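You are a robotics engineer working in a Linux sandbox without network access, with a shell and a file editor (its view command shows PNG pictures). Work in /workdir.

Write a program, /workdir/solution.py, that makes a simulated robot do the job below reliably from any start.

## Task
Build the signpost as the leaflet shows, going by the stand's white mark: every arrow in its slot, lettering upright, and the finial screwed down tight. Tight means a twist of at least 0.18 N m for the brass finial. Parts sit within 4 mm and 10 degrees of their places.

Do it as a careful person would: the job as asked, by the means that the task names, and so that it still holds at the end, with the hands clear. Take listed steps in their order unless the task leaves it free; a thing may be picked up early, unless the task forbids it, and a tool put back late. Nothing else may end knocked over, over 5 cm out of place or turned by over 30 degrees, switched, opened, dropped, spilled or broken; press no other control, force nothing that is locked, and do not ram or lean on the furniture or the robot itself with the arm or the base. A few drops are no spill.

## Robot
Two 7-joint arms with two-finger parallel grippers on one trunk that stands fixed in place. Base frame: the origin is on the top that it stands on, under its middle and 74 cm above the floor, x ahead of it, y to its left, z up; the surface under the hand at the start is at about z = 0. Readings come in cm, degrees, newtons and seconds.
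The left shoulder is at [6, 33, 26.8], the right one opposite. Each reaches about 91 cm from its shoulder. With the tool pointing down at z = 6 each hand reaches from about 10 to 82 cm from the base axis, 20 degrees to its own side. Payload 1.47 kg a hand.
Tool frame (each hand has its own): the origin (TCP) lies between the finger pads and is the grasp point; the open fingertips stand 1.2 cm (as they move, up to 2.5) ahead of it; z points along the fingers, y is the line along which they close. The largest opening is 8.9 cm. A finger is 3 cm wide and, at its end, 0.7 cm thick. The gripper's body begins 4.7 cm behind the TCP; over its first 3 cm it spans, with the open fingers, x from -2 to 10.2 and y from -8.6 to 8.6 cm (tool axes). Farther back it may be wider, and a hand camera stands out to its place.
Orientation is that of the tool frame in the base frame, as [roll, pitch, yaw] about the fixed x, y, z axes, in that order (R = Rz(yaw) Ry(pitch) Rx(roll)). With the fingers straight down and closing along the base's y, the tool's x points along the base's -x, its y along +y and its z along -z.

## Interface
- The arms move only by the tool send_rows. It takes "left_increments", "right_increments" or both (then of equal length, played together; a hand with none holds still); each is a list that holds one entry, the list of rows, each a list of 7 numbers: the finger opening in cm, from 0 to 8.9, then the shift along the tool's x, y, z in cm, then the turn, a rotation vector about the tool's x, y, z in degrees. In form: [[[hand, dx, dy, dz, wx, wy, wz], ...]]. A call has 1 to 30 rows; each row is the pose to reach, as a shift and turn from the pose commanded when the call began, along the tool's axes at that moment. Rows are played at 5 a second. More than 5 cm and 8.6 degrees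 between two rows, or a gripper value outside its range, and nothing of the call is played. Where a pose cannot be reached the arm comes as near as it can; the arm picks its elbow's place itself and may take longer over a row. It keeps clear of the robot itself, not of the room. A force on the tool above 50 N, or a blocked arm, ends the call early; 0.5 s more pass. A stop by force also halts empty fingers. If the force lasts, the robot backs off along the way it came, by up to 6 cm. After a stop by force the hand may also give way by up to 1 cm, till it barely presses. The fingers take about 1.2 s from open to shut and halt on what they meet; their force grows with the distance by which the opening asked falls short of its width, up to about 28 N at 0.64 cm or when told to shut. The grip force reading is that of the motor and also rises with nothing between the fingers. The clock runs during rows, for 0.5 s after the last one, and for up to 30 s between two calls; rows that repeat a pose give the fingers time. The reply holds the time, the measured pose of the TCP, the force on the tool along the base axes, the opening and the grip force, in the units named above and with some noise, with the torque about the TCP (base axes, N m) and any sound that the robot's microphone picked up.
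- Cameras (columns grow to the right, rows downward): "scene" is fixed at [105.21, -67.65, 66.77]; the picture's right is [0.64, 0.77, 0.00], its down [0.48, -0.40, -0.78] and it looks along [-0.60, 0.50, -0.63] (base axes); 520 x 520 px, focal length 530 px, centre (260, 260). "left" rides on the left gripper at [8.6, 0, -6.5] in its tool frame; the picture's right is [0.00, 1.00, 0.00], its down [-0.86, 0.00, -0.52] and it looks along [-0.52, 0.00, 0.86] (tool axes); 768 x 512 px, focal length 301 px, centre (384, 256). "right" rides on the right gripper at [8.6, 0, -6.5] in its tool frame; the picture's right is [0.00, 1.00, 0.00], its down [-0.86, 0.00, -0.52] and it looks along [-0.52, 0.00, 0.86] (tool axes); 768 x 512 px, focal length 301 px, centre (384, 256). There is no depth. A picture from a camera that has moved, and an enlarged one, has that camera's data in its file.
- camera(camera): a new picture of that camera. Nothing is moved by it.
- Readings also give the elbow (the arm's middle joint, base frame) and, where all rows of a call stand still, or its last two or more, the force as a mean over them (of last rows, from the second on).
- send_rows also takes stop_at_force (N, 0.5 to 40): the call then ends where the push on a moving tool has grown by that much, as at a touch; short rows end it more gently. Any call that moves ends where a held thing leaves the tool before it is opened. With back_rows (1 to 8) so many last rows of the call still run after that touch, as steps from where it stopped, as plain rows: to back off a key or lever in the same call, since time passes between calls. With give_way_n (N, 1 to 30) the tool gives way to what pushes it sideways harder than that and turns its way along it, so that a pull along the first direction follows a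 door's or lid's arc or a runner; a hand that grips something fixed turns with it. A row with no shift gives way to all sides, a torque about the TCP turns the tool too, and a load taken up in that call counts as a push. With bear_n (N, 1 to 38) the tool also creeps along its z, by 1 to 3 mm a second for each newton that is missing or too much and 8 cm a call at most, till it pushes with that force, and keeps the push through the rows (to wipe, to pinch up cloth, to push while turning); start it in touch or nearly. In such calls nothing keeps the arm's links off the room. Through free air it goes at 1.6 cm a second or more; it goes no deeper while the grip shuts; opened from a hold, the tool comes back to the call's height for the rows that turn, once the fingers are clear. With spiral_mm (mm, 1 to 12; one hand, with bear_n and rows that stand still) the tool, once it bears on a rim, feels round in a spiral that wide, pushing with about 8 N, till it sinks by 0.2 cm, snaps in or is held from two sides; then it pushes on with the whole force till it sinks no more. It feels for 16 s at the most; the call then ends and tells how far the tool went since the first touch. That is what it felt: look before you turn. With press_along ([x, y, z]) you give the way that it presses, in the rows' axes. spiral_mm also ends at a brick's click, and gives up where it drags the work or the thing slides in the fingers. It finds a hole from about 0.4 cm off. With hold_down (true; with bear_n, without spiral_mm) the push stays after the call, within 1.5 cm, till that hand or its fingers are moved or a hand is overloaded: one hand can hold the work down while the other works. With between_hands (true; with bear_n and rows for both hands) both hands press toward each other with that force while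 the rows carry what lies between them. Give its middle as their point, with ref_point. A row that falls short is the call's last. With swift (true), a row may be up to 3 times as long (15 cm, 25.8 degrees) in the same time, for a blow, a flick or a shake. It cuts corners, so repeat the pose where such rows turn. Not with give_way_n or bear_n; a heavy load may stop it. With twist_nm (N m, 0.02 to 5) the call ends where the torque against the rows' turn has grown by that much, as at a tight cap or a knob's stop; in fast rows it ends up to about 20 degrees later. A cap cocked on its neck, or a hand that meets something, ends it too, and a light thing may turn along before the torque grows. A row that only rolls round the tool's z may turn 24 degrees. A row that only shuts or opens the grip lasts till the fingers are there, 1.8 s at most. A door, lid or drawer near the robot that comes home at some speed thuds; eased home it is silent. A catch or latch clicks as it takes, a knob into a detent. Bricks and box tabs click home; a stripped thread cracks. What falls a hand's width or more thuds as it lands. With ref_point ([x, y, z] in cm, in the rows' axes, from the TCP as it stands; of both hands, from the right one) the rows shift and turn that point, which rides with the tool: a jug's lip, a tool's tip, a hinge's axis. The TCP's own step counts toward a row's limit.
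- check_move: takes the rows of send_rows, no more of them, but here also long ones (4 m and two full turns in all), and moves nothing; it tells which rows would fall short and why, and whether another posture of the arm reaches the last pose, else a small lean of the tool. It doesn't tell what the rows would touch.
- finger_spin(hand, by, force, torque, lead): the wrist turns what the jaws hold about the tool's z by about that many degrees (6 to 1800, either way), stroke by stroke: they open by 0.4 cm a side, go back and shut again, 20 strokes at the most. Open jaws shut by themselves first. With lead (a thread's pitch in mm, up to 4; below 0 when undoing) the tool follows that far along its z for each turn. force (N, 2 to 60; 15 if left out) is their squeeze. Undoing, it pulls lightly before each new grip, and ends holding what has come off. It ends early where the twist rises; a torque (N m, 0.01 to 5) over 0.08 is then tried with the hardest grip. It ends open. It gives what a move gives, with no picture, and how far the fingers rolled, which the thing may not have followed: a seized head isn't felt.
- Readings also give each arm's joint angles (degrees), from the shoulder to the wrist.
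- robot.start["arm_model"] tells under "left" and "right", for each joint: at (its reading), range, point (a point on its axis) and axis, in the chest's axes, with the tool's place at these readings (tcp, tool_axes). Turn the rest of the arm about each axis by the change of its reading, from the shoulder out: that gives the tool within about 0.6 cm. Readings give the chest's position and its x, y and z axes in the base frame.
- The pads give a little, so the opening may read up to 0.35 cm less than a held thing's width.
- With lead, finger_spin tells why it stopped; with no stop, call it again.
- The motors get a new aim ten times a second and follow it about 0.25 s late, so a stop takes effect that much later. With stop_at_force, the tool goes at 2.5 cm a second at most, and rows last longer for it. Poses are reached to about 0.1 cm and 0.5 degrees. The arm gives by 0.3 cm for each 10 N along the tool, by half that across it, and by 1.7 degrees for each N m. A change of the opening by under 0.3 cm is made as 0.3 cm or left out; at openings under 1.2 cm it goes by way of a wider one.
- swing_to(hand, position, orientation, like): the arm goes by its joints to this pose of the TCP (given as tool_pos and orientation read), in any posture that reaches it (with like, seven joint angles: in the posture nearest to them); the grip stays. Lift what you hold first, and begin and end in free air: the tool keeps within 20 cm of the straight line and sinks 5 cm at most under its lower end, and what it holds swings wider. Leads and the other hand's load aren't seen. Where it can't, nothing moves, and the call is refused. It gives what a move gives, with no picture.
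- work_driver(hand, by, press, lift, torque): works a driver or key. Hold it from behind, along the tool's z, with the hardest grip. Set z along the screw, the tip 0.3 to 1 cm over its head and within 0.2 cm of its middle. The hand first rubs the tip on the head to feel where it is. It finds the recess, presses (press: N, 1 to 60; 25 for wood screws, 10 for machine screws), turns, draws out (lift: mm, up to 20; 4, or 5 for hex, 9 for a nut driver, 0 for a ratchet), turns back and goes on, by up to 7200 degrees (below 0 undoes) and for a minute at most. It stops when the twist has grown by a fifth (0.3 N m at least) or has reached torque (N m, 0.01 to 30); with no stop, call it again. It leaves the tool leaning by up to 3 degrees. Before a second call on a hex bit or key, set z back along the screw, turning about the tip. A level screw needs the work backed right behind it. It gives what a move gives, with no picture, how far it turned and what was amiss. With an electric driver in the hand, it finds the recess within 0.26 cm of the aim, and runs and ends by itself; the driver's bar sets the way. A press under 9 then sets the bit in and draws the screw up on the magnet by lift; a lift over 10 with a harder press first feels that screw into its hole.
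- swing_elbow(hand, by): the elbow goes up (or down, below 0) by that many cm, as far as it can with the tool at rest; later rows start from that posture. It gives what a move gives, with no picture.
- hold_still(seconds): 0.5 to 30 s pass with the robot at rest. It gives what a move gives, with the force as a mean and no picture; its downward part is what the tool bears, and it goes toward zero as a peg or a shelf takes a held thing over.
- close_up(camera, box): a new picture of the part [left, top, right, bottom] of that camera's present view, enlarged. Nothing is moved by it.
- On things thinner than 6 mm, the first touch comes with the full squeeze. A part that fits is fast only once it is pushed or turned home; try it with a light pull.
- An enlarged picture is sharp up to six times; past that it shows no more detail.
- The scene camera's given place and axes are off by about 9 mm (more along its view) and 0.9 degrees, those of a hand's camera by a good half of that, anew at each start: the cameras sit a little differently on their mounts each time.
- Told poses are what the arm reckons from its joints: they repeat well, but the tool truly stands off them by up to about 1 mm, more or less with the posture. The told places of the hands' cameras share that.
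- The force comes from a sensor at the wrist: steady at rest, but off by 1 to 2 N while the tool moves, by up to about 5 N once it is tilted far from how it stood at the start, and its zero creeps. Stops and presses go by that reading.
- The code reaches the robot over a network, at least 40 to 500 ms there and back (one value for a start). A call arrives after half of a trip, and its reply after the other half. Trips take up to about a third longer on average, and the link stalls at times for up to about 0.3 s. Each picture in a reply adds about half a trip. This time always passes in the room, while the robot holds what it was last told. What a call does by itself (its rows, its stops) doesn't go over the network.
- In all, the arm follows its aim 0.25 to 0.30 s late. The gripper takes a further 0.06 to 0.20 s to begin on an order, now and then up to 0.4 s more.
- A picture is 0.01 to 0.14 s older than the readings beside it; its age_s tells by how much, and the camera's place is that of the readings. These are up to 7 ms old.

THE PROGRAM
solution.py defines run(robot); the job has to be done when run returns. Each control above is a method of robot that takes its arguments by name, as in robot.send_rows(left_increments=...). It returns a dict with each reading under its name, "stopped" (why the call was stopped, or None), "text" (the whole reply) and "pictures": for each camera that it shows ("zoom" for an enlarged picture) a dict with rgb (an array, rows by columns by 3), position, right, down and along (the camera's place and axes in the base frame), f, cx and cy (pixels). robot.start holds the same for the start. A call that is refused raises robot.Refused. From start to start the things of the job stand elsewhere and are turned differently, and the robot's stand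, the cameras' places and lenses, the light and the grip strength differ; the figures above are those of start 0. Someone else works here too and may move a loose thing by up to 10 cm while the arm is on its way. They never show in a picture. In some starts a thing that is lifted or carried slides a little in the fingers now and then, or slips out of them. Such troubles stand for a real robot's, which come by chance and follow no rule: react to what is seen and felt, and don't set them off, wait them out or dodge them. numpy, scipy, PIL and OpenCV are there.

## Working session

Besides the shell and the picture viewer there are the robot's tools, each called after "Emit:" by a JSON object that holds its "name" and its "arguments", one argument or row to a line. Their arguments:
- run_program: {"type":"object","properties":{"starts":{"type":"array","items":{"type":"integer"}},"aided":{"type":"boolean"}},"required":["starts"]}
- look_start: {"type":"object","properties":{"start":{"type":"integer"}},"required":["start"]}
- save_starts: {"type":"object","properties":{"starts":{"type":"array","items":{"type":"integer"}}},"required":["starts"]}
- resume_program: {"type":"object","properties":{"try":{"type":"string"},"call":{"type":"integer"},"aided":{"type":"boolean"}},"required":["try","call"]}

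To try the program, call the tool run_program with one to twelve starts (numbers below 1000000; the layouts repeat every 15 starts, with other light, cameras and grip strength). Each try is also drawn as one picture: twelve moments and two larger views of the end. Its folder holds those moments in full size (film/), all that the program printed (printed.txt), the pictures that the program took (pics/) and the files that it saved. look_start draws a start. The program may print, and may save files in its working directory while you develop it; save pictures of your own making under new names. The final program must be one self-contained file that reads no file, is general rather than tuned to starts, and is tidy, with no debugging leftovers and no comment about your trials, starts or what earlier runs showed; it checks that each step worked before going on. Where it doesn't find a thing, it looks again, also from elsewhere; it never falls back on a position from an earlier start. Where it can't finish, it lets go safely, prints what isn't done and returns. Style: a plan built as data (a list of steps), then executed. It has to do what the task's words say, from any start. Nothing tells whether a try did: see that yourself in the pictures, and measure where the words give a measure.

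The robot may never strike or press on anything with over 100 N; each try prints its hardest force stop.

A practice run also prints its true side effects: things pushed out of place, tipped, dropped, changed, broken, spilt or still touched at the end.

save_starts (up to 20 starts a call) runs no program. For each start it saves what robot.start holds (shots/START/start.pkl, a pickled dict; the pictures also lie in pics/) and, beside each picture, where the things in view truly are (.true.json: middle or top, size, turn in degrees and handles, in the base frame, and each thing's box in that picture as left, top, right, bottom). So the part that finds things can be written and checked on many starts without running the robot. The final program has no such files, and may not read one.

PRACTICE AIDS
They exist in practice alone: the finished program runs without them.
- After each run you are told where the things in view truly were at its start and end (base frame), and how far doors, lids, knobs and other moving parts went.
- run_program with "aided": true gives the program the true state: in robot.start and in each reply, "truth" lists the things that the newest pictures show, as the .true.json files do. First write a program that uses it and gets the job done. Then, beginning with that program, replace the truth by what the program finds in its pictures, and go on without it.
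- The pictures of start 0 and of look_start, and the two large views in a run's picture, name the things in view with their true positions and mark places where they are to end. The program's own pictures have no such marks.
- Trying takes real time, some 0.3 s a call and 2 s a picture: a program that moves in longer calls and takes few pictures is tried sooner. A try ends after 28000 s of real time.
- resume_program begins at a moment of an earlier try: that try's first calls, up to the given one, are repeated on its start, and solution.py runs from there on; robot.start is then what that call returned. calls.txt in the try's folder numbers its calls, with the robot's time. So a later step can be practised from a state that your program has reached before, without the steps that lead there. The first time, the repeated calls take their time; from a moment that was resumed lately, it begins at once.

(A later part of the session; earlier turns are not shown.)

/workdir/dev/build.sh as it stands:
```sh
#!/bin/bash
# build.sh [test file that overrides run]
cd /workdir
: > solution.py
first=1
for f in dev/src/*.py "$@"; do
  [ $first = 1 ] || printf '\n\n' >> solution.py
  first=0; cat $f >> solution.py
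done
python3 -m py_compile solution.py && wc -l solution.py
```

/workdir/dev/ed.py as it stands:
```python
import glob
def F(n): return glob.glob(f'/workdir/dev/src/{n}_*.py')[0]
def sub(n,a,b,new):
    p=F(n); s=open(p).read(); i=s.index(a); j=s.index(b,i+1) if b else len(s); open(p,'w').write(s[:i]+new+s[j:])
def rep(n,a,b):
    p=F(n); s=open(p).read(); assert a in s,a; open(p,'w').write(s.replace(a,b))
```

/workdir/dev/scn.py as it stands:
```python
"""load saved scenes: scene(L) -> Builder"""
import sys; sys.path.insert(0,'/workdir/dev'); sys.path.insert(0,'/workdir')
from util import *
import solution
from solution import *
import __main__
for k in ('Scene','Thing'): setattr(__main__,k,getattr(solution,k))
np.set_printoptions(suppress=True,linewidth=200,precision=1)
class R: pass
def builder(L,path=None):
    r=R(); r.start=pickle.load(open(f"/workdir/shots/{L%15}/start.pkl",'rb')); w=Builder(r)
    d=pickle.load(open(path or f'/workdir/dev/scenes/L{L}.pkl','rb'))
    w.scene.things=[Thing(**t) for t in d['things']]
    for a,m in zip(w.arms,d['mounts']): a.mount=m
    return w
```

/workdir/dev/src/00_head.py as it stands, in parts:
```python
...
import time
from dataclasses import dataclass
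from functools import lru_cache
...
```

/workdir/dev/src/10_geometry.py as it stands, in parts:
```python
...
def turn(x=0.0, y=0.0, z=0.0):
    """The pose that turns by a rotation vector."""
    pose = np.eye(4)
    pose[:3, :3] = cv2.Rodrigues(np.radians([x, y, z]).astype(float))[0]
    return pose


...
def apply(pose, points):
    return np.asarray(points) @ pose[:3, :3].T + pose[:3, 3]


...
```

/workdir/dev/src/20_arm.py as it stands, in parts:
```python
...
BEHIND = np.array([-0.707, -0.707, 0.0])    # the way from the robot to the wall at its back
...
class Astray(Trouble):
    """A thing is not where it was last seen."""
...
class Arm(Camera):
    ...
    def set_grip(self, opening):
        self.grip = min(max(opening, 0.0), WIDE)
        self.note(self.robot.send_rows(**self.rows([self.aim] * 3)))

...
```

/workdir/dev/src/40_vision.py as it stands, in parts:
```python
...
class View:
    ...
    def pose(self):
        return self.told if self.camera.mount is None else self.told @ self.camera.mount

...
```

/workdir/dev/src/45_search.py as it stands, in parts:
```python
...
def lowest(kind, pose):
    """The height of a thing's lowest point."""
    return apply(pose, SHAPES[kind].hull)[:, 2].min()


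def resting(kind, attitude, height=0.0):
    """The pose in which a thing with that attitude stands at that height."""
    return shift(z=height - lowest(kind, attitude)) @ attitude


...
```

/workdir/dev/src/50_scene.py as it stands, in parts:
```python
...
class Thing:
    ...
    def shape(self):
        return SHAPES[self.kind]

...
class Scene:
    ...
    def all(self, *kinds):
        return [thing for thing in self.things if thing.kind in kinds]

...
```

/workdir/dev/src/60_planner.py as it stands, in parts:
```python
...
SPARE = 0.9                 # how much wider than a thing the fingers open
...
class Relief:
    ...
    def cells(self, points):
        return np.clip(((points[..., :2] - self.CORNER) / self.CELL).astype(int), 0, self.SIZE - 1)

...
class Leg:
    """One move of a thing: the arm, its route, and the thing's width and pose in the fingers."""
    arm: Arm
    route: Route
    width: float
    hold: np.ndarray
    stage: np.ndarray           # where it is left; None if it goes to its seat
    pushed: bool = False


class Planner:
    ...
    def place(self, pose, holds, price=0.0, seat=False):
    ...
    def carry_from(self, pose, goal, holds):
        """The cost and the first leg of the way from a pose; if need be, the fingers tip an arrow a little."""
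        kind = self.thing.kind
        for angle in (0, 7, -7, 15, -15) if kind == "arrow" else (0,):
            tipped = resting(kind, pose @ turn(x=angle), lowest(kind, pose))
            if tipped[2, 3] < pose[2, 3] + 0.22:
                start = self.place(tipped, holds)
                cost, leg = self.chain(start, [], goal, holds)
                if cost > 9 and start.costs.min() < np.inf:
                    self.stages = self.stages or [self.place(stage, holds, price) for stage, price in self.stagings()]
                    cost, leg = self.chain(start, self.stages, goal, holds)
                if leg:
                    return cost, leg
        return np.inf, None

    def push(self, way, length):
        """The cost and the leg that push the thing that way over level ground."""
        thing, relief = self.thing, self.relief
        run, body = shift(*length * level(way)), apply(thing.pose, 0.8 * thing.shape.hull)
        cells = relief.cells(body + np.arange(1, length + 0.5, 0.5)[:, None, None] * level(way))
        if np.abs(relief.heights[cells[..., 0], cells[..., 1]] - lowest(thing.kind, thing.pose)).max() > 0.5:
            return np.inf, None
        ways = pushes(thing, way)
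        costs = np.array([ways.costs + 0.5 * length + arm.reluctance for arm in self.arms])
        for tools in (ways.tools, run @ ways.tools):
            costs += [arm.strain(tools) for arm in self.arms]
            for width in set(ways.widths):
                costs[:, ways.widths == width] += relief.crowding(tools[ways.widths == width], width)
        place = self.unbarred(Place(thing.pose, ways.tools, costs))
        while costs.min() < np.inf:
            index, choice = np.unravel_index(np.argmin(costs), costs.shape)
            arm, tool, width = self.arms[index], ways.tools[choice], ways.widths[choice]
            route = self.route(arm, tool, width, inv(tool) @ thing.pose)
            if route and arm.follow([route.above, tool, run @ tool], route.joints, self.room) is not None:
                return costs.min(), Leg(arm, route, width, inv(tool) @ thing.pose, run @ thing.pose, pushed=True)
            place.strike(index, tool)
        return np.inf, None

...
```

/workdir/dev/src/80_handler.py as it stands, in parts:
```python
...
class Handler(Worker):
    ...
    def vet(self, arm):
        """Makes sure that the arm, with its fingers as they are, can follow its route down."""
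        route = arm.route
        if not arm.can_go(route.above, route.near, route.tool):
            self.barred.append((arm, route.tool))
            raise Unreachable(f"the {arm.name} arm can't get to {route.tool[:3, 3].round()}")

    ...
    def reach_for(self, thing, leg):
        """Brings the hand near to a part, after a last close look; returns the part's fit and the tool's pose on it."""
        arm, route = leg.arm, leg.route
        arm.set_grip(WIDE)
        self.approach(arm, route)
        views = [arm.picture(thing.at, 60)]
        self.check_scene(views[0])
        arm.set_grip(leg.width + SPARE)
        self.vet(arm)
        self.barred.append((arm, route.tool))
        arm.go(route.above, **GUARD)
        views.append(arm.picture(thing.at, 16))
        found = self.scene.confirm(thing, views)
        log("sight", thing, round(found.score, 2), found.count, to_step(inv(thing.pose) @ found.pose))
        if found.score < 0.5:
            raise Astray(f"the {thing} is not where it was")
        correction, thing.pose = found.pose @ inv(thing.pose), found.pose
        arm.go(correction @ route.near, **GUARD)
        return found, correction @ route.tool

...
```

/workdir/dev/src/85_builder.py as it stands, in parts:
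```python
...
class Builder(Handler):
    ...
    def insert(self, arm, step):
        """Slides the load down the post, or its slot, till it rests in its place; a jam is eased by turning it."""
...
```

View /workdir/shots/10/pics/000_scene.png

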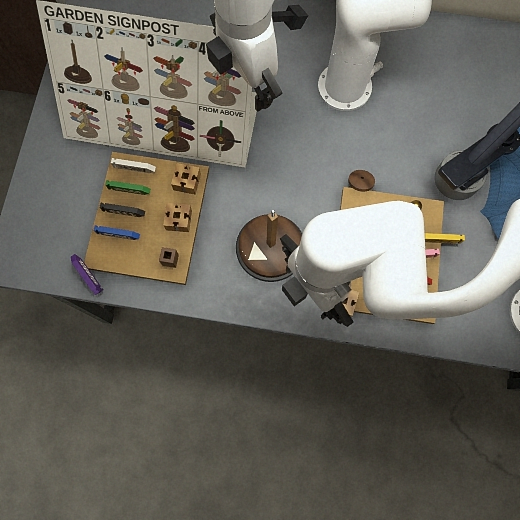

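```bash
cd /workdir && python3 - <<'EOF'
import sys; sys.path.insert(0,'dev')
from ed import *
rep(60,'''        for angle in (0, 7, -7, 15, -15) if kind == "arrow" else (0,):
            tipped = resting(kind, pose @ turn(x=angle), lowest(kind, pose))
            if tipped[2, 3] < pose[2, 3] + 0.22:
                start = self.place(tipped, holds)
''','''        for angle in (0, 7, -7, 15, -15, 24, -24) if kind == "arrow" else (0,):
            tipped, wider = resting(kind, pose @ turn(x=angle), lowest(kind, pose)), 0.06 * max(abs(angle) - 12, 0)
            if tipped[2, 3] < pose[2, 3] + 0.22:
                start = self.place(tipped, replace(holds, widths=holds.widths + wider))
''')
rep(60,'''                if leg:
                    return cost, leg
''','''                if leg:
                    return cost, replace(leg, spare=SPARE + wider)
''')
rep(60,'''    pushed: bool = False
''','''    pushed: bool = False
    spare: float = SPARE
''')
rep(60,'''        """The cost and the leg that push the thing that way over level ground."""
        thing, relief = self.thing, self.relief
''','''        """The cost and the leg that push the thing that way over level ground, but not toward the table's edge."""
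        thing, relief = self.thing, self.relief
''')
rep(60,'''        if np.abs(relief.heights[cells[..., 0], cells[..., 1]] - lowest(thing.kind, thing.pose)).max() > 0.5:
            return np.inf, None
''','''        front = min([0, *(apply(board.pose, board.shape.hull).dot(BEHIND).min() for board in self.scene.all("board"))])
        if (np.abs(relief.heights[cells[..., 0], cells[..., 1]] - lowest(thing.kind, thing.pose)).max() > 0.5
                or apply(run, thing.at) @ BEHIND < min(front + 3, thing.at @ BEHIND)):
            return np.inf, None
''')
rep('00','from dataclasses import dataclass','from dataclasses import dataclass, replace')
rep(80,'''        arm.set_grip(leg.width + SPARE)
        self.vet(arm)''','''        arm.set_grip(leg.width + leg.spare)
        self.vet(arm)''')
rep(80,'''            arm.set_grip(leg.width + SPARE)
            raise Astray(f"the fingers missed''','''            arm.set_grip(leg.width + leg.spare)
            raise Astray(f"the fingers missed''')
EOF
dev/build.sh dev/spy.py dev/t_build.py; (ONLY="purple white" python3 dev/t_plan.py 0 2 3 7 > /tmp/p1.txt & ONLY="purple white" V=1 python3 dev/t_plan.py 9 10 11 > /tmp/p2.txt; wait; cat /tmp/p1.txt /tmp/p2.txt | cut -c1-190); cp runs/029_start21/v*.pkl /tmp/; grep -m3 -B3 -A3 TROUBLE runs/021_start10/log.txt | cut -c1-260 | head -12; grep -m1 -B3 TROUBLE runs/021_start13/log.txt | cut -c1-260
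```

```text
2396 solution.py
## 0
purple [ 77.8 -26.5   0.6] | r c13.1 lean30 yaw161 7s to[27.7 11.7  6.5]/90 | r c3.0 lean38 yaw-90 0s
## 2
white [ 54.9 -47.8   0.6] | r DRAG c21.9 lean-0 yaw43 8s to[ 60.4 -53.7   0.6]/90 | r c14.9 lean15 yaw-47 7s to[21.7 -4.2  6.5]/90 | r c2.2 lean38 yaw120 0s
## 3
purple [ 79.4 -31.9   0.6] | r c21.0 lean0 yaw77 7s to[31.4  8.5  2.4]/90 | r c12.4 lean-60 yaw-60 7s to[31.4  8.5  6.5]/90 | r c2.2 lean45 yaw150 0s
## 7
white [ 54.2 -48.9   0.6] | r c17.0 lean15 yaw-48 7s to[ 52.7 -35.9   6.5]/90 | r c5.1 lean45 yaw0 0s
## 9
white [ 57.  -43.3   3. ] | r c1.2 lean-22 yaw-45 2s
purple [ 75.3 -35.7   2.5] | r c5.3 lean-9 yaw-37 0s
## 10
white [ 57.2 -43.3   3. ] | r c1.4 lean-23 yaw-45 0s
purple [ 78.4 -28.7   2.5] | r c3.1 lean0 yaw93 7s
pink arrow at 19.5 cm MISSING
## 11
white [ 55.1 -41.5   3. ] | r c1.6 lean-23 yaw-46 0s
purple [ 78.9 -30.4   0.6] | r c17.5 lean23 yaw-87 7s to[29.6 10.3  6.4]/90 | r c2.3 lean45 yaw-90 0s
63 swing_to right {'position': [-2.9, -21.2, 33.0], 'orientation': [-135.8, -37.8, -10.8], 'like': [-105.0, -64.0, -38.4, 141.1, -25.7, 150.9, -127.9]} -> [-2.83, -21.27, 33.08] [-136.0, -37.8, -10.7] F [0.2, -0.1, -0.3] T [0.02, -0.01, 0.02] o 8.88 0.1 
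64 pic right None None
65 swing_to right {'position': [39.6, -52.4, 43.9], 'orientation': [-176.0, -0.5, 66.6], 'like': [-30.0, -10.0, 0.0, 92.0, 0.0, 102.0, -96.6]} -> [-5.05, -25.47, 34.95] [-136.9, -31.8, -5.7] F [0.2, -0.2, -0.1] T [0.03, 0.02, 0.02] o 8.88 0.0 stopped (right ha
TROUBLE collar at 5.4 cm the right arm was stopped: stopped (right hand): the force on the tool passed its limit at 155 N (the readings are from after the stop); the commanded pose is now the measured one
66 send_rows right {'rows': 3, 'last': [8.9, 0.0, 0.0, -0.0, 0.0, 0.0, -0.0]} -> [-5.05, -25.49, 34.94] [-136.9, -31.8, -5.6] F [0.2, -0.3, 0.0] T [0.02, 0.02, 0.02] o 8.88 0.1 
67 swing_to right {'position': [20.7, 13.6, 41.2], 'orientation': [173.3, -2.4, 45.3], 'like': [75.8, 5.8, 0.4, 79.7, -7.1, 95.9, 30.4]} -> [-5.04, -25.46, 35.07] [-136.9, -31.9, -5.3] F [0.3, -0.1, -0.2] T [0.02, 0.02, 0.03] o 8.88 0.1 stopped (right hand): t
TROUBLE collar at 5.4 cm the right arm was stopped: stopped (right hand): the arm was blocked; the commanded pose is now the measured one
68 send_rows right {'rows': 3, 'last': [8.9, 0.0, -0.0, 0.0, -0.0, 0.0, 0.0]} -> [-5.04, -25.46, 35.07] [-136.9, -31.9, -5.3] F [0.4, -0.1, -0.4] T [0.03, 0.02, 0.03] o 8.88 0.1 
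69 swing_to right {'position': [20.7, 13.6, 41.2], 'orientation': [173.3, -2.4, 45.3], 'like': [75.8, 5.8, 0.4, 79.7, -7.1, 95.9, 30.4]} -> [-5.22, -25.3, 35.18] [-136.3, -31.3, -5.7] F [0.1, -0.3, -0.5] T [0.06, -0.03, 0.01] o 8.88 0.2 stopped (right hand): t
TROUBLE collar at 5.4 cm the right arm was stopped: stopped (right hand): the arm was blocked (hand on something outside); the commanded pose is now the measured one
70 send_rows right {'rows': 3, 'last': [8.9, 0.0, 0.0, 0.0, 0.0, 0.0, 0.0]} -> [-5.23, -25.3, 35.17] [-136.3, -31.3, -5.7] F [0.2, -0.3, -0.4] T [0.05, -0.02, 0.03] o 8.88 0.0 
71 swing_to right {'position': [20.7, 13.6, 41.2], 'orientation': [173.3, -2.4, 45.3], 'like': [75.8, 5.8, 0.4, 79.7, -7.1, 95.9, 30.4]} -> [-5.24, -25.45, 35.28] [-136.2, -30.3, -6.1] F [0.1, 0.3, -0.3] T [-0.01, -0.01, -0.02] o 8.88 0.0 stopped (right hand):
47 swing_to right {'position': [59.1, -22.8, 36.8], 'orientation': [180.0, 5.7, 90.0], 'like': [13.2, 15.1, 0.3, 74.7, -5.7, 91.5, -76.6]} -> [59.13, -22.83, 36.82] [-180.0, 5.9, 90.1] F [-0.5, 0.5, 0.4] T [-0.05, -0.1, 0.03] o 8.88 0.0 
48 pic right None None
49 swing_to right {'position': [-2.9, -21.2, 33.1], 'orientation': [-135.8, -37.8, -10.8], 'like': [-105.0, -63.9, -38.5, 140.9, -25.9, 150.9, -128.1]} -> [0.58, -35.11, 37.34] [-106.9, 11.2, 14.5] F [0.7, 0.9, -0.1] T [0.0, 0.01, 0.12] o 8.88 0.1 stopped (rig
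TROUBLE collar at 5.4 cm the right arm was stopped: stopped (right hand): the arm was blocked (forearm on something outside); the commanded pose is now the measured one
```

Emit:
{"name": "run_program", "arguments": {
  "starts": [39,40,41,42,43,44],
  "aided": true
}}

```text
start 39: the program ran to its end; ended at 3140 s after 1759 calls; force stops 0; side effects: none; picture: runs/030_start39/film.png
truly, at the start (base frame, cm): signpost stand middle [44.2, -10.0, 11.6], turned -139.0 degrees; post collar middle [63.5, -25.1, 3.7], turned -96.0 degrees; slotted block middle [55.9, -27.6, 3.4], turned 139.0 degrees; slotted block middle [37.0, 7.4, 3.4], turned 37.0 degrees; slotted block middle [51.2, -34.3, 3.4], turned 130.0 degrees; slotted block middle [29.3, 2.9, 3.4], turned 117.0 degrees; arrow sign middle [19.9, 15.8, 3.0], turned 120.0 degrees; arrow sign middle [68.1, -32.3, 3.0], turned 135.0 degrees; arrow sign middle [60.7, -39.6, 3.0], turned 135.0 degrees; arrow sign middle [24.8, 19.2, 3.0], turned -55.0 degrees; arrow sign middle [75.4, -35.7, 2.5], turned -35.0 degrees; arrow sign middle [57.1, -43.3, 3.0], turned 135.0 degrees; arrow sign middle [20.1, 8.3, 3.0], turned 135.0 degrees; arrow sign middle [64.4, -35.9, 3.0], turned 135.0 degrees; post roof middle [22.5, -8.2, 2.4], turned -12.0 degrees; leaflet middle [39.9, -52.9, 13.3], turned 127.0 degrees
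truly, at the end (base frame, cm): signpost stand middle [43.8, -10.0, 11.6], turned -135.0 degrees; post collar middle [43.8, -10.0, 5.4], turned 135.0 degrees; slotted block middle [43.8, -10.0, 15.9], turned 44.0 degrees; slotted block middle [43.8, -10.0, 9.1], turned -135.0 degrees; slotted block middle [51.2, -34.3, 3.4], turned 130.0 degrees; slotted block middle [43.8, -10.0, 12.5], turned 44.0 degrees; arrow sign middle [39.3, -14.5, 9.2], turned -135.0 degrees; arrow sign middle [48.3, -5.5, 9.2], turned 45.0 degrees; arrow sign middle [39.3, -5.5, 9.2], turned 135.0 degrees; arrow sign middle [48.2, -14.6, 12.6], turned -46.0 degrees; arrow sign middle [48.4, -5.6, 12.6], turned 44.0 degrees; arrow sign middle [39.9, -14.0, 14.6], turned -136.0 degrees; arrow sign middle [39.4, -5.5, 16.0], turned 134.0 degrees; arrow sign middle [20.1, 8.3, 3.0], turned 135.0 degrees; arrow sign middle [64.4, -35.9, 3.0], turned 135.0 degrees; post roof middle [22.5, -8.2, 2.4], turned -12.0 degrees
red arrow at 9.3 cm: the red arrow can't be put in its place as it is held
purple arrow at 16.1 cm: the purple arrow is not in its place
purple arrow at 16.1 cm: no purple arrow is to be seen
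purple arrow at 16.1 cm: no purple arrow is to be seen
purple arrow at 16.1 cm: no purple arrow is to be seen
purple arrow at 16.1 cm: no purple arrow is to be seen
purple arrow at 16.1 cm: no purple arrow is to be seen
purple arrow at 16.1 cm: no purple arrow is to be seen
purple arrow at 16.1 cm: no purple arrow is to be seen
NOT DONE purple arrow at 16.1 cm

start 40: the program ran to its end; ended at 2169 s after 894 calls; force stops 0; side effects: none; picture: runs/030_start40/film.png
truly, at the start (base frame, cm): signpost stand middle [43.2, -11.3, 11.6], turned 91.0 degrees; post collar middle [62.2, -21.2, 3.7], turned 135.0 degrees; slotted block middle [55.9, -27.6, 3.4], turned 139.0 degrees; slotted block middle [38.6, 7.2, 3.4], turned 126.0 degrees; slotted block middle [49.5, -33.9, 3.4], turned 132.0 degrees; slotted block middle [30.3, -0.1, 3.4], turned 135.0 degrees; arrow sign middle [24.3, 11.4, 3.0], turned 135.0 degrees; arrow sign middle [68.1, -32.3, 3.0], turned 135.0 degrees; arrow sign middle [13.5, 8.4, 3.0], turned -38.0 degrees; arrow sign middle [60.7, -39.6, 3.0], turned 135.0 degrees; arrow sign middle [28.8, 11.9, 3.0], turned 127.0 degrees; arrow sign middle [78.2, -28.7, 2.6], turned -89.0 degrees; arrow sign middle [57.1, -43.3, 3.0], turned 135.0 degrees; arrow sign middle [20.1, 8.1, 3.0], turned -31.0 degrees; arrow sign middle [64.4, -35.9, 3.0], turned 135.0 degrees; post roof middle [18.0, -11.9, 1.6], turned -79.0 degrees
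truly, at the end (base frame, cm): signpost stand middle [43.1, -11.3, 11.6], turned 91.0 degrees; post collar middle [43.1, -11.3, 5.4], turned -178.0 degrees; slotted block middle [43.1, -11.3, 15.9], turned 1.0 degrees; slotted block middle [43.1, -11.3, 12.5], turned 91.0 degrees; slotted block middle [43.1, -11.3, 19.3], turned 1.0 degrees; slotted block middle [43.1, -11.3, 9.1], turned 89.0 degrees; arrow sign middle [43.2, -5.0, 9.2], turned 89.0 degrees; arrow sign middle [43.0, -17.6, 9.2], turned -91.0 degrees; arrow sign middle [49.4, -11.4, 9.2], turned -1.0 degrees; arrow sign middle [36.8, -11.5, 12.6], turned -179.0 degrees; arrow sign middle [43.3, -17.6, 12.6], turned -89.0 degrees; arrow sign middle [42.9, -4.9, 16.0], turned 91.0 degrees; arrow sign middle [49.4, -11.1, 16.0], turned 1.0 degrees; arrow sign middle [43.2, -17.6, 19.4], turned -89.0 degrees; arrow sign middle [42.9, -5.0, 19.4], turned 91.0 degrees; post roof middle [43.1, -11.3, 21.7], turned -132.0 degrees
collar at 5.4 cm: the fingers missed the collar
red arrow at 9.3 cm: the right arm can't get to [24. 11.  6.]
red arrow at 9.3 cm: the right arm can't get to [23. 13.  6.]
red arrow at 9.3 cm: the right arm can't get to [22. 13.  6.]
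block at 12.5 cm: the right arm was stopped: stopped in row 6 (right hand): the held thing left the tool; the commanded pose is now the measured one
black arrow at 19.5 cm: the right arm was stopped: stopped (right hand): the held thing left the tool; the commanded pose is now the measured one
roof at 21.7 cm: the left arm was stopped: out of reach
roof at 21.7 cm: the left arm can't get over [ 17. -12.   3.]
roof at 21.7 cm: the left arm can't get over [ 17. -13.   3.]
the finial bears a twist of 0.31 N m

start 41: the program ran to its end; ended at 2060 s after 899 calls; force stops 0; side effects: none; picture: runs/030_start41/film.png
truly, at the start (base frame, cm): signpost stand middle [44.6, -11.0, 11.6], turned 130.0 degrees; post collar middle [67.1, -26.7, 3.7], turned 56.0 degrees; slotted block middle [55.1, -27.3, 3.4], turned 139.0 degrees; slotted block middle [34.6, 6.4, 3.4], turned 130.0 degrees; slotted block middle [48.7, -33.7, 3.4], turned 132.0 degrees; slotted block middle [28.3, 0.0, 3.4], turned 141.0 degrees; arrow sign middle [24.8, 6.1, 3.0], turned -149.0 degrees; arrow sign middle [67.2, -32.1, 3.0], turned 135.0 degrees; arrow sign middle [16.4, 4.6, 3.0], turned 135.0 degrees; arrow sign middle [59.9, -39.4, 3.0], turned 135.0 degrees; arrow sign middle [78.9, -30.3, 0.6], turned -90.0 degrees; arrow sign middle [55.0, -41.4, 3.0], turned 134.0 degrees; arrow sign middle [17.1, 10.2, 3.0], turned -37.0 degrees; arrow sign middle [63.6, -35.8, 3.0], turned 135.0 degrees; post roof middle [21.9, -6.4, 2.4], turned 135.0 degrees; brass finial middle [9.5, 5.6, 3.0], turned 49.0 degrees
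truly, at the end (base frame, cm): signpost stand middle [44.5, -11.0, 11.6], turned 130.0 degrees; post collar middle [44.6, -11.0, 5.4], turned 40.0 degrees; slotted block middle [44.6, -11.0, 9.1], turned 40.0 degrees; slotted block middle [44.6, -11.0, 15.9], turned 130.0 degrees; slotted block middle [44.6, -11.0, 19.3], turned -140.0 degrees; slotted block middle [44.6, -11.0, 12.5], turned -141.0 degrees; arrow sign middle [40.5, -6.2, 9.2], turned 130.0 degrees; arrow sign middle [48.6, -15.9, 9.2], turned -50.0 degrees; arrow sign middle [49.4, -6.9, 9.2], turned 40.0 degrees; arrow sign middle [39.6, -15.0, 12.6], turned -141.0 degrees; arrow sign middle [48.5, -15.9, 12.6], turned -51.0 degrees; arrow sign middle [40.5, -6.1, 16.0], turned 130.0 degrees; arrow sign middle [49.4, -6.9, 16.0], turned 40.0 degrees; arrow sign middle [48.6, -15.9, 19.4], turned -50.0 degrees; arrow sign middle [40.5, -6.1, 19.4], turned 130.0 degrees; post roof middle [44.6, -11.0, 21.7], turned 145.0 degrees
red arrow at 9.3 cm: the finial is not where it was
orange arrow at 12.7 cm: the right arm can't get to [24. 21.  6.]
orange arrow at 12.7 cm: the right arm can't get to [26. 19.  6.]
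orange arrow at 12.7 cm: the right arm can't get over [25. 20.  5.]
orange arrow at 12.7 cm: the right arm can't get over [25. 20.  5.]
orange arrow at 12.7 cm: the right arm can't get over [24. 21.  5.]
orange arrow at 12.7 cm: the right arm can't get to [24. 22.  6.]
orange arrow at 12.7 cm: the right arm can't get to [24. 21.  5.]
orange arrow at 12.7 cm: the right arm can't get to [24. 22.  5.]
orange arrow at 12.7 cm: the right arm can't get to [23. 23.  5.]
orange arrow at 12.7 cm: the finial is not where it was
orange arrow at 12.7 cm: the finial is not where it was
orange arrow at 12.7 cm: the finial is not where it was
orange arrow at 12.7 cm: the right arm can't get over [23. 23.  5.]
orange arrow at 12.7 cm: the right arm can't get to [23. 23.  5.]
the finial bears a twist of 0.32 N m

start 42: the program ran to its end; ended at 1589 s after 703 calls; force stops 0; side effects: none; picture: runs/030_start42/film.png
truly, at the start (base frame, cm): signpost stand middle [44.7, -11.4, 11.6], turned 105.0 degrees; post collar middle [61.2, -23.5, 3.7], turned 123.0 degrees; slotted block middle [56.0, -27.4, 3.4], turned 137.0 degrees; slotted block middle [38.0, 6.0, 3.4], turned -169.0 degrees; slotted block middle [49.4, -33.5, 3.4], turned 130.0 degrees; slotted block middle [28.3, 0.0, 3.4], turned 141.0 degrees; arrow sign middle [22.1, 13.4, 3.0], turned 136.0 degrees; arrow sign middle [68.0, -32.7, 3.0], turned 133.0 degrees; arrow sign middle [16.4, 4.6, 3.0], turned 135.0 degrees; arrow sign middle [59.6, -37.1, 3.0], turned 131.0 degrees; arrow sign middle [27.5, 15.7, 3.0], turned 135.0 degrees; arrow sign middle [73.4, -26.9, 3.0], turned -178.0 degrees; arrow sign middle [54.8, -42.2, 3.0], turned -23.0 degrees; arrow sign middle [20.1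, 8.3, 3.0], turned 135.0 degrees; arrow sign middle [64.2, -36.2, 3.0], turned 133.0 degrees; post roof middle [21.9, -6.4, 2.4], turned 135.0 degrees
truly, at the end (base frame, cm): signpost stand middle [44.6, -11.3, 11.6], turned 105.0 degrees; post collar middle [44.7, -11.3, 5.4], turned 106.0 degrees; slotted block middle [44.6, -11.3, 12.5], turned 15.0 degrees; slotted block middle [44.7, -11.3, 9.1], turned -164.0 degrees; slotted block middle [44.7, -11.4, 19.3], turned 105.0 degrees; slotted block middle [44.7, -11.4, 15.9], turned 15.0 degrees; arrow sign middle [43.0, -5.2, 9.2], turned 106.0 degrees; arrow sign middle [46.4, -17.4, 9.2], turned -74.0 degrees; arrow sign middle [50.8, -9.6, 9.2], turned 16.0 degrees; arrow sign middle [38.5, -13.0, 12.6], turned -165.0 degrees; arrow sign middle [46.3, -17.4, 12.6], turned -75.0 degrees; arrow sign middle [43.0, -5.2, 16.0], turned 105.0 degrees; arrow sign middle [50.8, -9.7, 16.0], turned 15.0 degrees; arrow sign middle [46.4, -17.5, 19.4], turned -75.0 degrees; arrow sign middle [43.0, -5.2, 19.4], turned 105.0 degrees; post roof middle [44.6, -11.3, 21.7], turned -179.0 degrees
finial at 24.0 cm: the finial is not where it was
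finial at 24.0 cm: the finial is not where it was
the finial bears a twist of 0.28 N m

start 43: the program ran to its end; ended at 1548 s after 665 calls; force stops 0; side effects: none; picture: runs/030_start43/film.png
truly, at the start (base frame, cm): signpost stand middle [46.6, -12.6, 11.6], turned -54.0 degrees; post collar middle [62.2, -21.2, 3.7], turned 135.0 degrees; slotted block middle [59.1, -27.6, 3.4], turned -83.0 degrees; slotted block middle [37.0, 7.6, 3.4], turned 100.0 degrees; slotted block middle [49.5, -33.9, 3.4], turned 132.0 degrees; slotted block middle [29.7, -1.5, 3.4], turned -95.0 degrees; arrow sign middle [23.8, 12.0, 3.0], turned 135.0 degrees; arrow sign middle [68.1, -32.3, 3.0], turned 135.0 degrees; arrow sign middle [10.5, 6.9, 3.0], turned -145.0 degrees; arrow sign middle [60.7, -39.6, 3.0], turned 135.0 degrees; arrow sign middle [25.1, 18.3, 3.0], turned 150.0 degrees; arrow sign middle [76.8, -33.8, 2.6], turned 97.0 degrees; arrow sign middle [59.0, -47.2, 3.0], turned 103.0 degrees; arrow sign middle [64.4, -35.9, 3.0], turned 135.0 degrees; post roof middle [21.9, -6.4, 2.4], turned 135.0 degrees; brass finial middle [12.7, 0.7, 3.4], turned 135.0 degrees
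truly, at the end (base frame, cm): signpost stand middle [46.6, -12.7, 11.6], turned -53.0 degrees; post collar middle [46.6, -12.7, 5.4], turned 127.0 degrees; slotted block middle [46.6, -12.7, 9.1], turned -53.0 degrees; slotted block middle [46.6, -12.7, 19.3], turned -143.0 degrees; slotted block middle [46.6, -12.7, 15.9], turned -53.0 degrees; slotted block middle [46.6, -12.7, 12.5], turned -53.0 degrees; arrow sign middle [50.4, -17.8, 9.2], turned -53.0 degrees; arrow sign middle [42.8, -7.7, 9.2], turned 127.0 degrees; arrow sign middle [41.5, -16.5, 9.2], turned -143.0 degrees; arrow sign middle [51.6, -8.9, 12.6], turned 37.0 degrees; arrow sign middle [42.8, -7.7, 12.6], turned 127.0 degrees; arrow sign middle [50.4, -17.8, 16.0], turned -53.0 degrees; arrow sign middle [41.6, -16.5, 16.0], turned -143.0 degrees; arrow sign middle [42.7, -7.7, 19.4], turned 127.0 degrees; arrow sign middle [50.4, -17.8, 19.4], turned -53.0 degrees; post roof middle [46.6, -12.7, 21.7], turned -70.0 degrees
collar at 5.4 cm: the fingers missed the collar
red arrow at 9.3 cm: the right arm can't get to [24. 12.  5.]
red arrow at 9.3 cm: the right arm can't get to [22. 13.  5.]
orange arrow at 12.7 cm: the right arm can't get to [25. 18.  5.]
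the finial bears a twist of 0.33 N m

start 44: the program ran to its end; ended at 1522 s after 803 calls; force stops 0; side effects: none; picture: runs/030_start44/film.png
truly, at the start (base frame, cm): signpost stand middle [47.4, -11.3, 11.6], turned -60.0 degrees; post collar middle [62.2, -21.2, 3.7], turned 135.0 degrees; slotted block middle [55.9, -26.6, 3.4], turned -55.0 degrees; slotted block middle [36.8, 5.8, 3.4], turned -35.0 degrees; slotted block middle [49.5, -33.9, 3.4], turned 132.0 degrees; slotted block middle [28.3, 0.0, 3.4], turned 141.0 degrees; arrow sign middle [23.8, 12.0, 3.0], turned 135.0 degrees; arrow sign middle [70.1, -33.3, 3.0], turned -32.0 degrees; arrow sign middle [16.4, 4.6, 3.0], turned 135.0 degrees; arrow sign middle [60.7, -39.6, 3.0], turned 135.0 degrees; arrow sign middle [25.2, 18.9, 3.0], turned -12.0 degrees; arrow sign middle [78.4, -29.5, 2.7], turned -156.0 degrees; arrow sign middle [57.1, -43.3, 3.0], turned 135.0 degrees; arrow sign middle [20.1, 8.3, 3.0], turned 135.0 degrees; arrow sign middle [64.4, -35.9, 3.0], turned 135.0 degrees; post roof middle [21.4, -9.0, 2.4], turned 138.0 degrees
truly, at the end (base frame, cm): signpost stand middle [47.4, -11.3, 11.6], turned -60.0 degrees; post collar middle [47.4, -11.3, 5.4], turned 29.0 degrees; slotted block middle [47.4, -11.3, 9.1], turned 29.0 degrees; slotted block middle [47.4, -11.3, 19.3], turned 31.0 degrees; slotted block middle [47.4, -11.3, 15.9], turned -60.0 degrees; slotted block middle [47.3, -11.3, 12.5], turned 121.0 degrees; arrow sign middle [50.5, -16.8, 9.2], turned -61.0 degrees; arrow sign middle [44.3, -5.8, 9.2], turned 119.0 degrees; arrow sign middle [41.9, -14.4, 9.2], turned -151.0 degrees; arrow sign middle [52.8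, -8.1, 12.6], turned 31.0 degrees; arrow sign middle [44.1, -5.9, 12.6], turned 121.0 degrees; arrow sign middle [50.6, -16.7, 16.0], turned -60.0 degrees; arrow sign middle [41.9, -14.4, 16.0], turned -150.0 degrees; arrow sign middle [44.1, -5.8, 19.4], turned 121.0 degrees; arrow sign middle [50.6, -16.7, 19.4], turned -59.0 degrees; post roof middle [47.5, -11.3, 21.7], turned -88.0 degrees
red arrow at 9.3 cm: the right arm can't get to [24. 12.  5.]
red arrow at 9.3 cm: the right arm can't get to [22. 13.  5.]
red arrow at 9.3 cm: the right arm can't get to [22. 14.  5.]
block at 12.5 cm: the fingers missed the block
finial at 24.0 cm: the right arm was stopped: stopped (right hand): the held thing left the tool; the commanded pose is now the measured one
finial at 24.0 cm: there is no way to take hold of the finial
finial at 24.0 cm: there is no way to take hold of the finial
finial at 24.0 cm: there is no way to take hold of the finial
finial at 24.0 cm: there is no way to take hold of the finial
finial at 24.0 cm: there is no way to take hold of the finial
finial at 24.0 cm: there is no way to take hold of the finial
finial at 24.0 cm: there is no way to take hold of the finial
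NOT DONE finial at 24.0 cm
```

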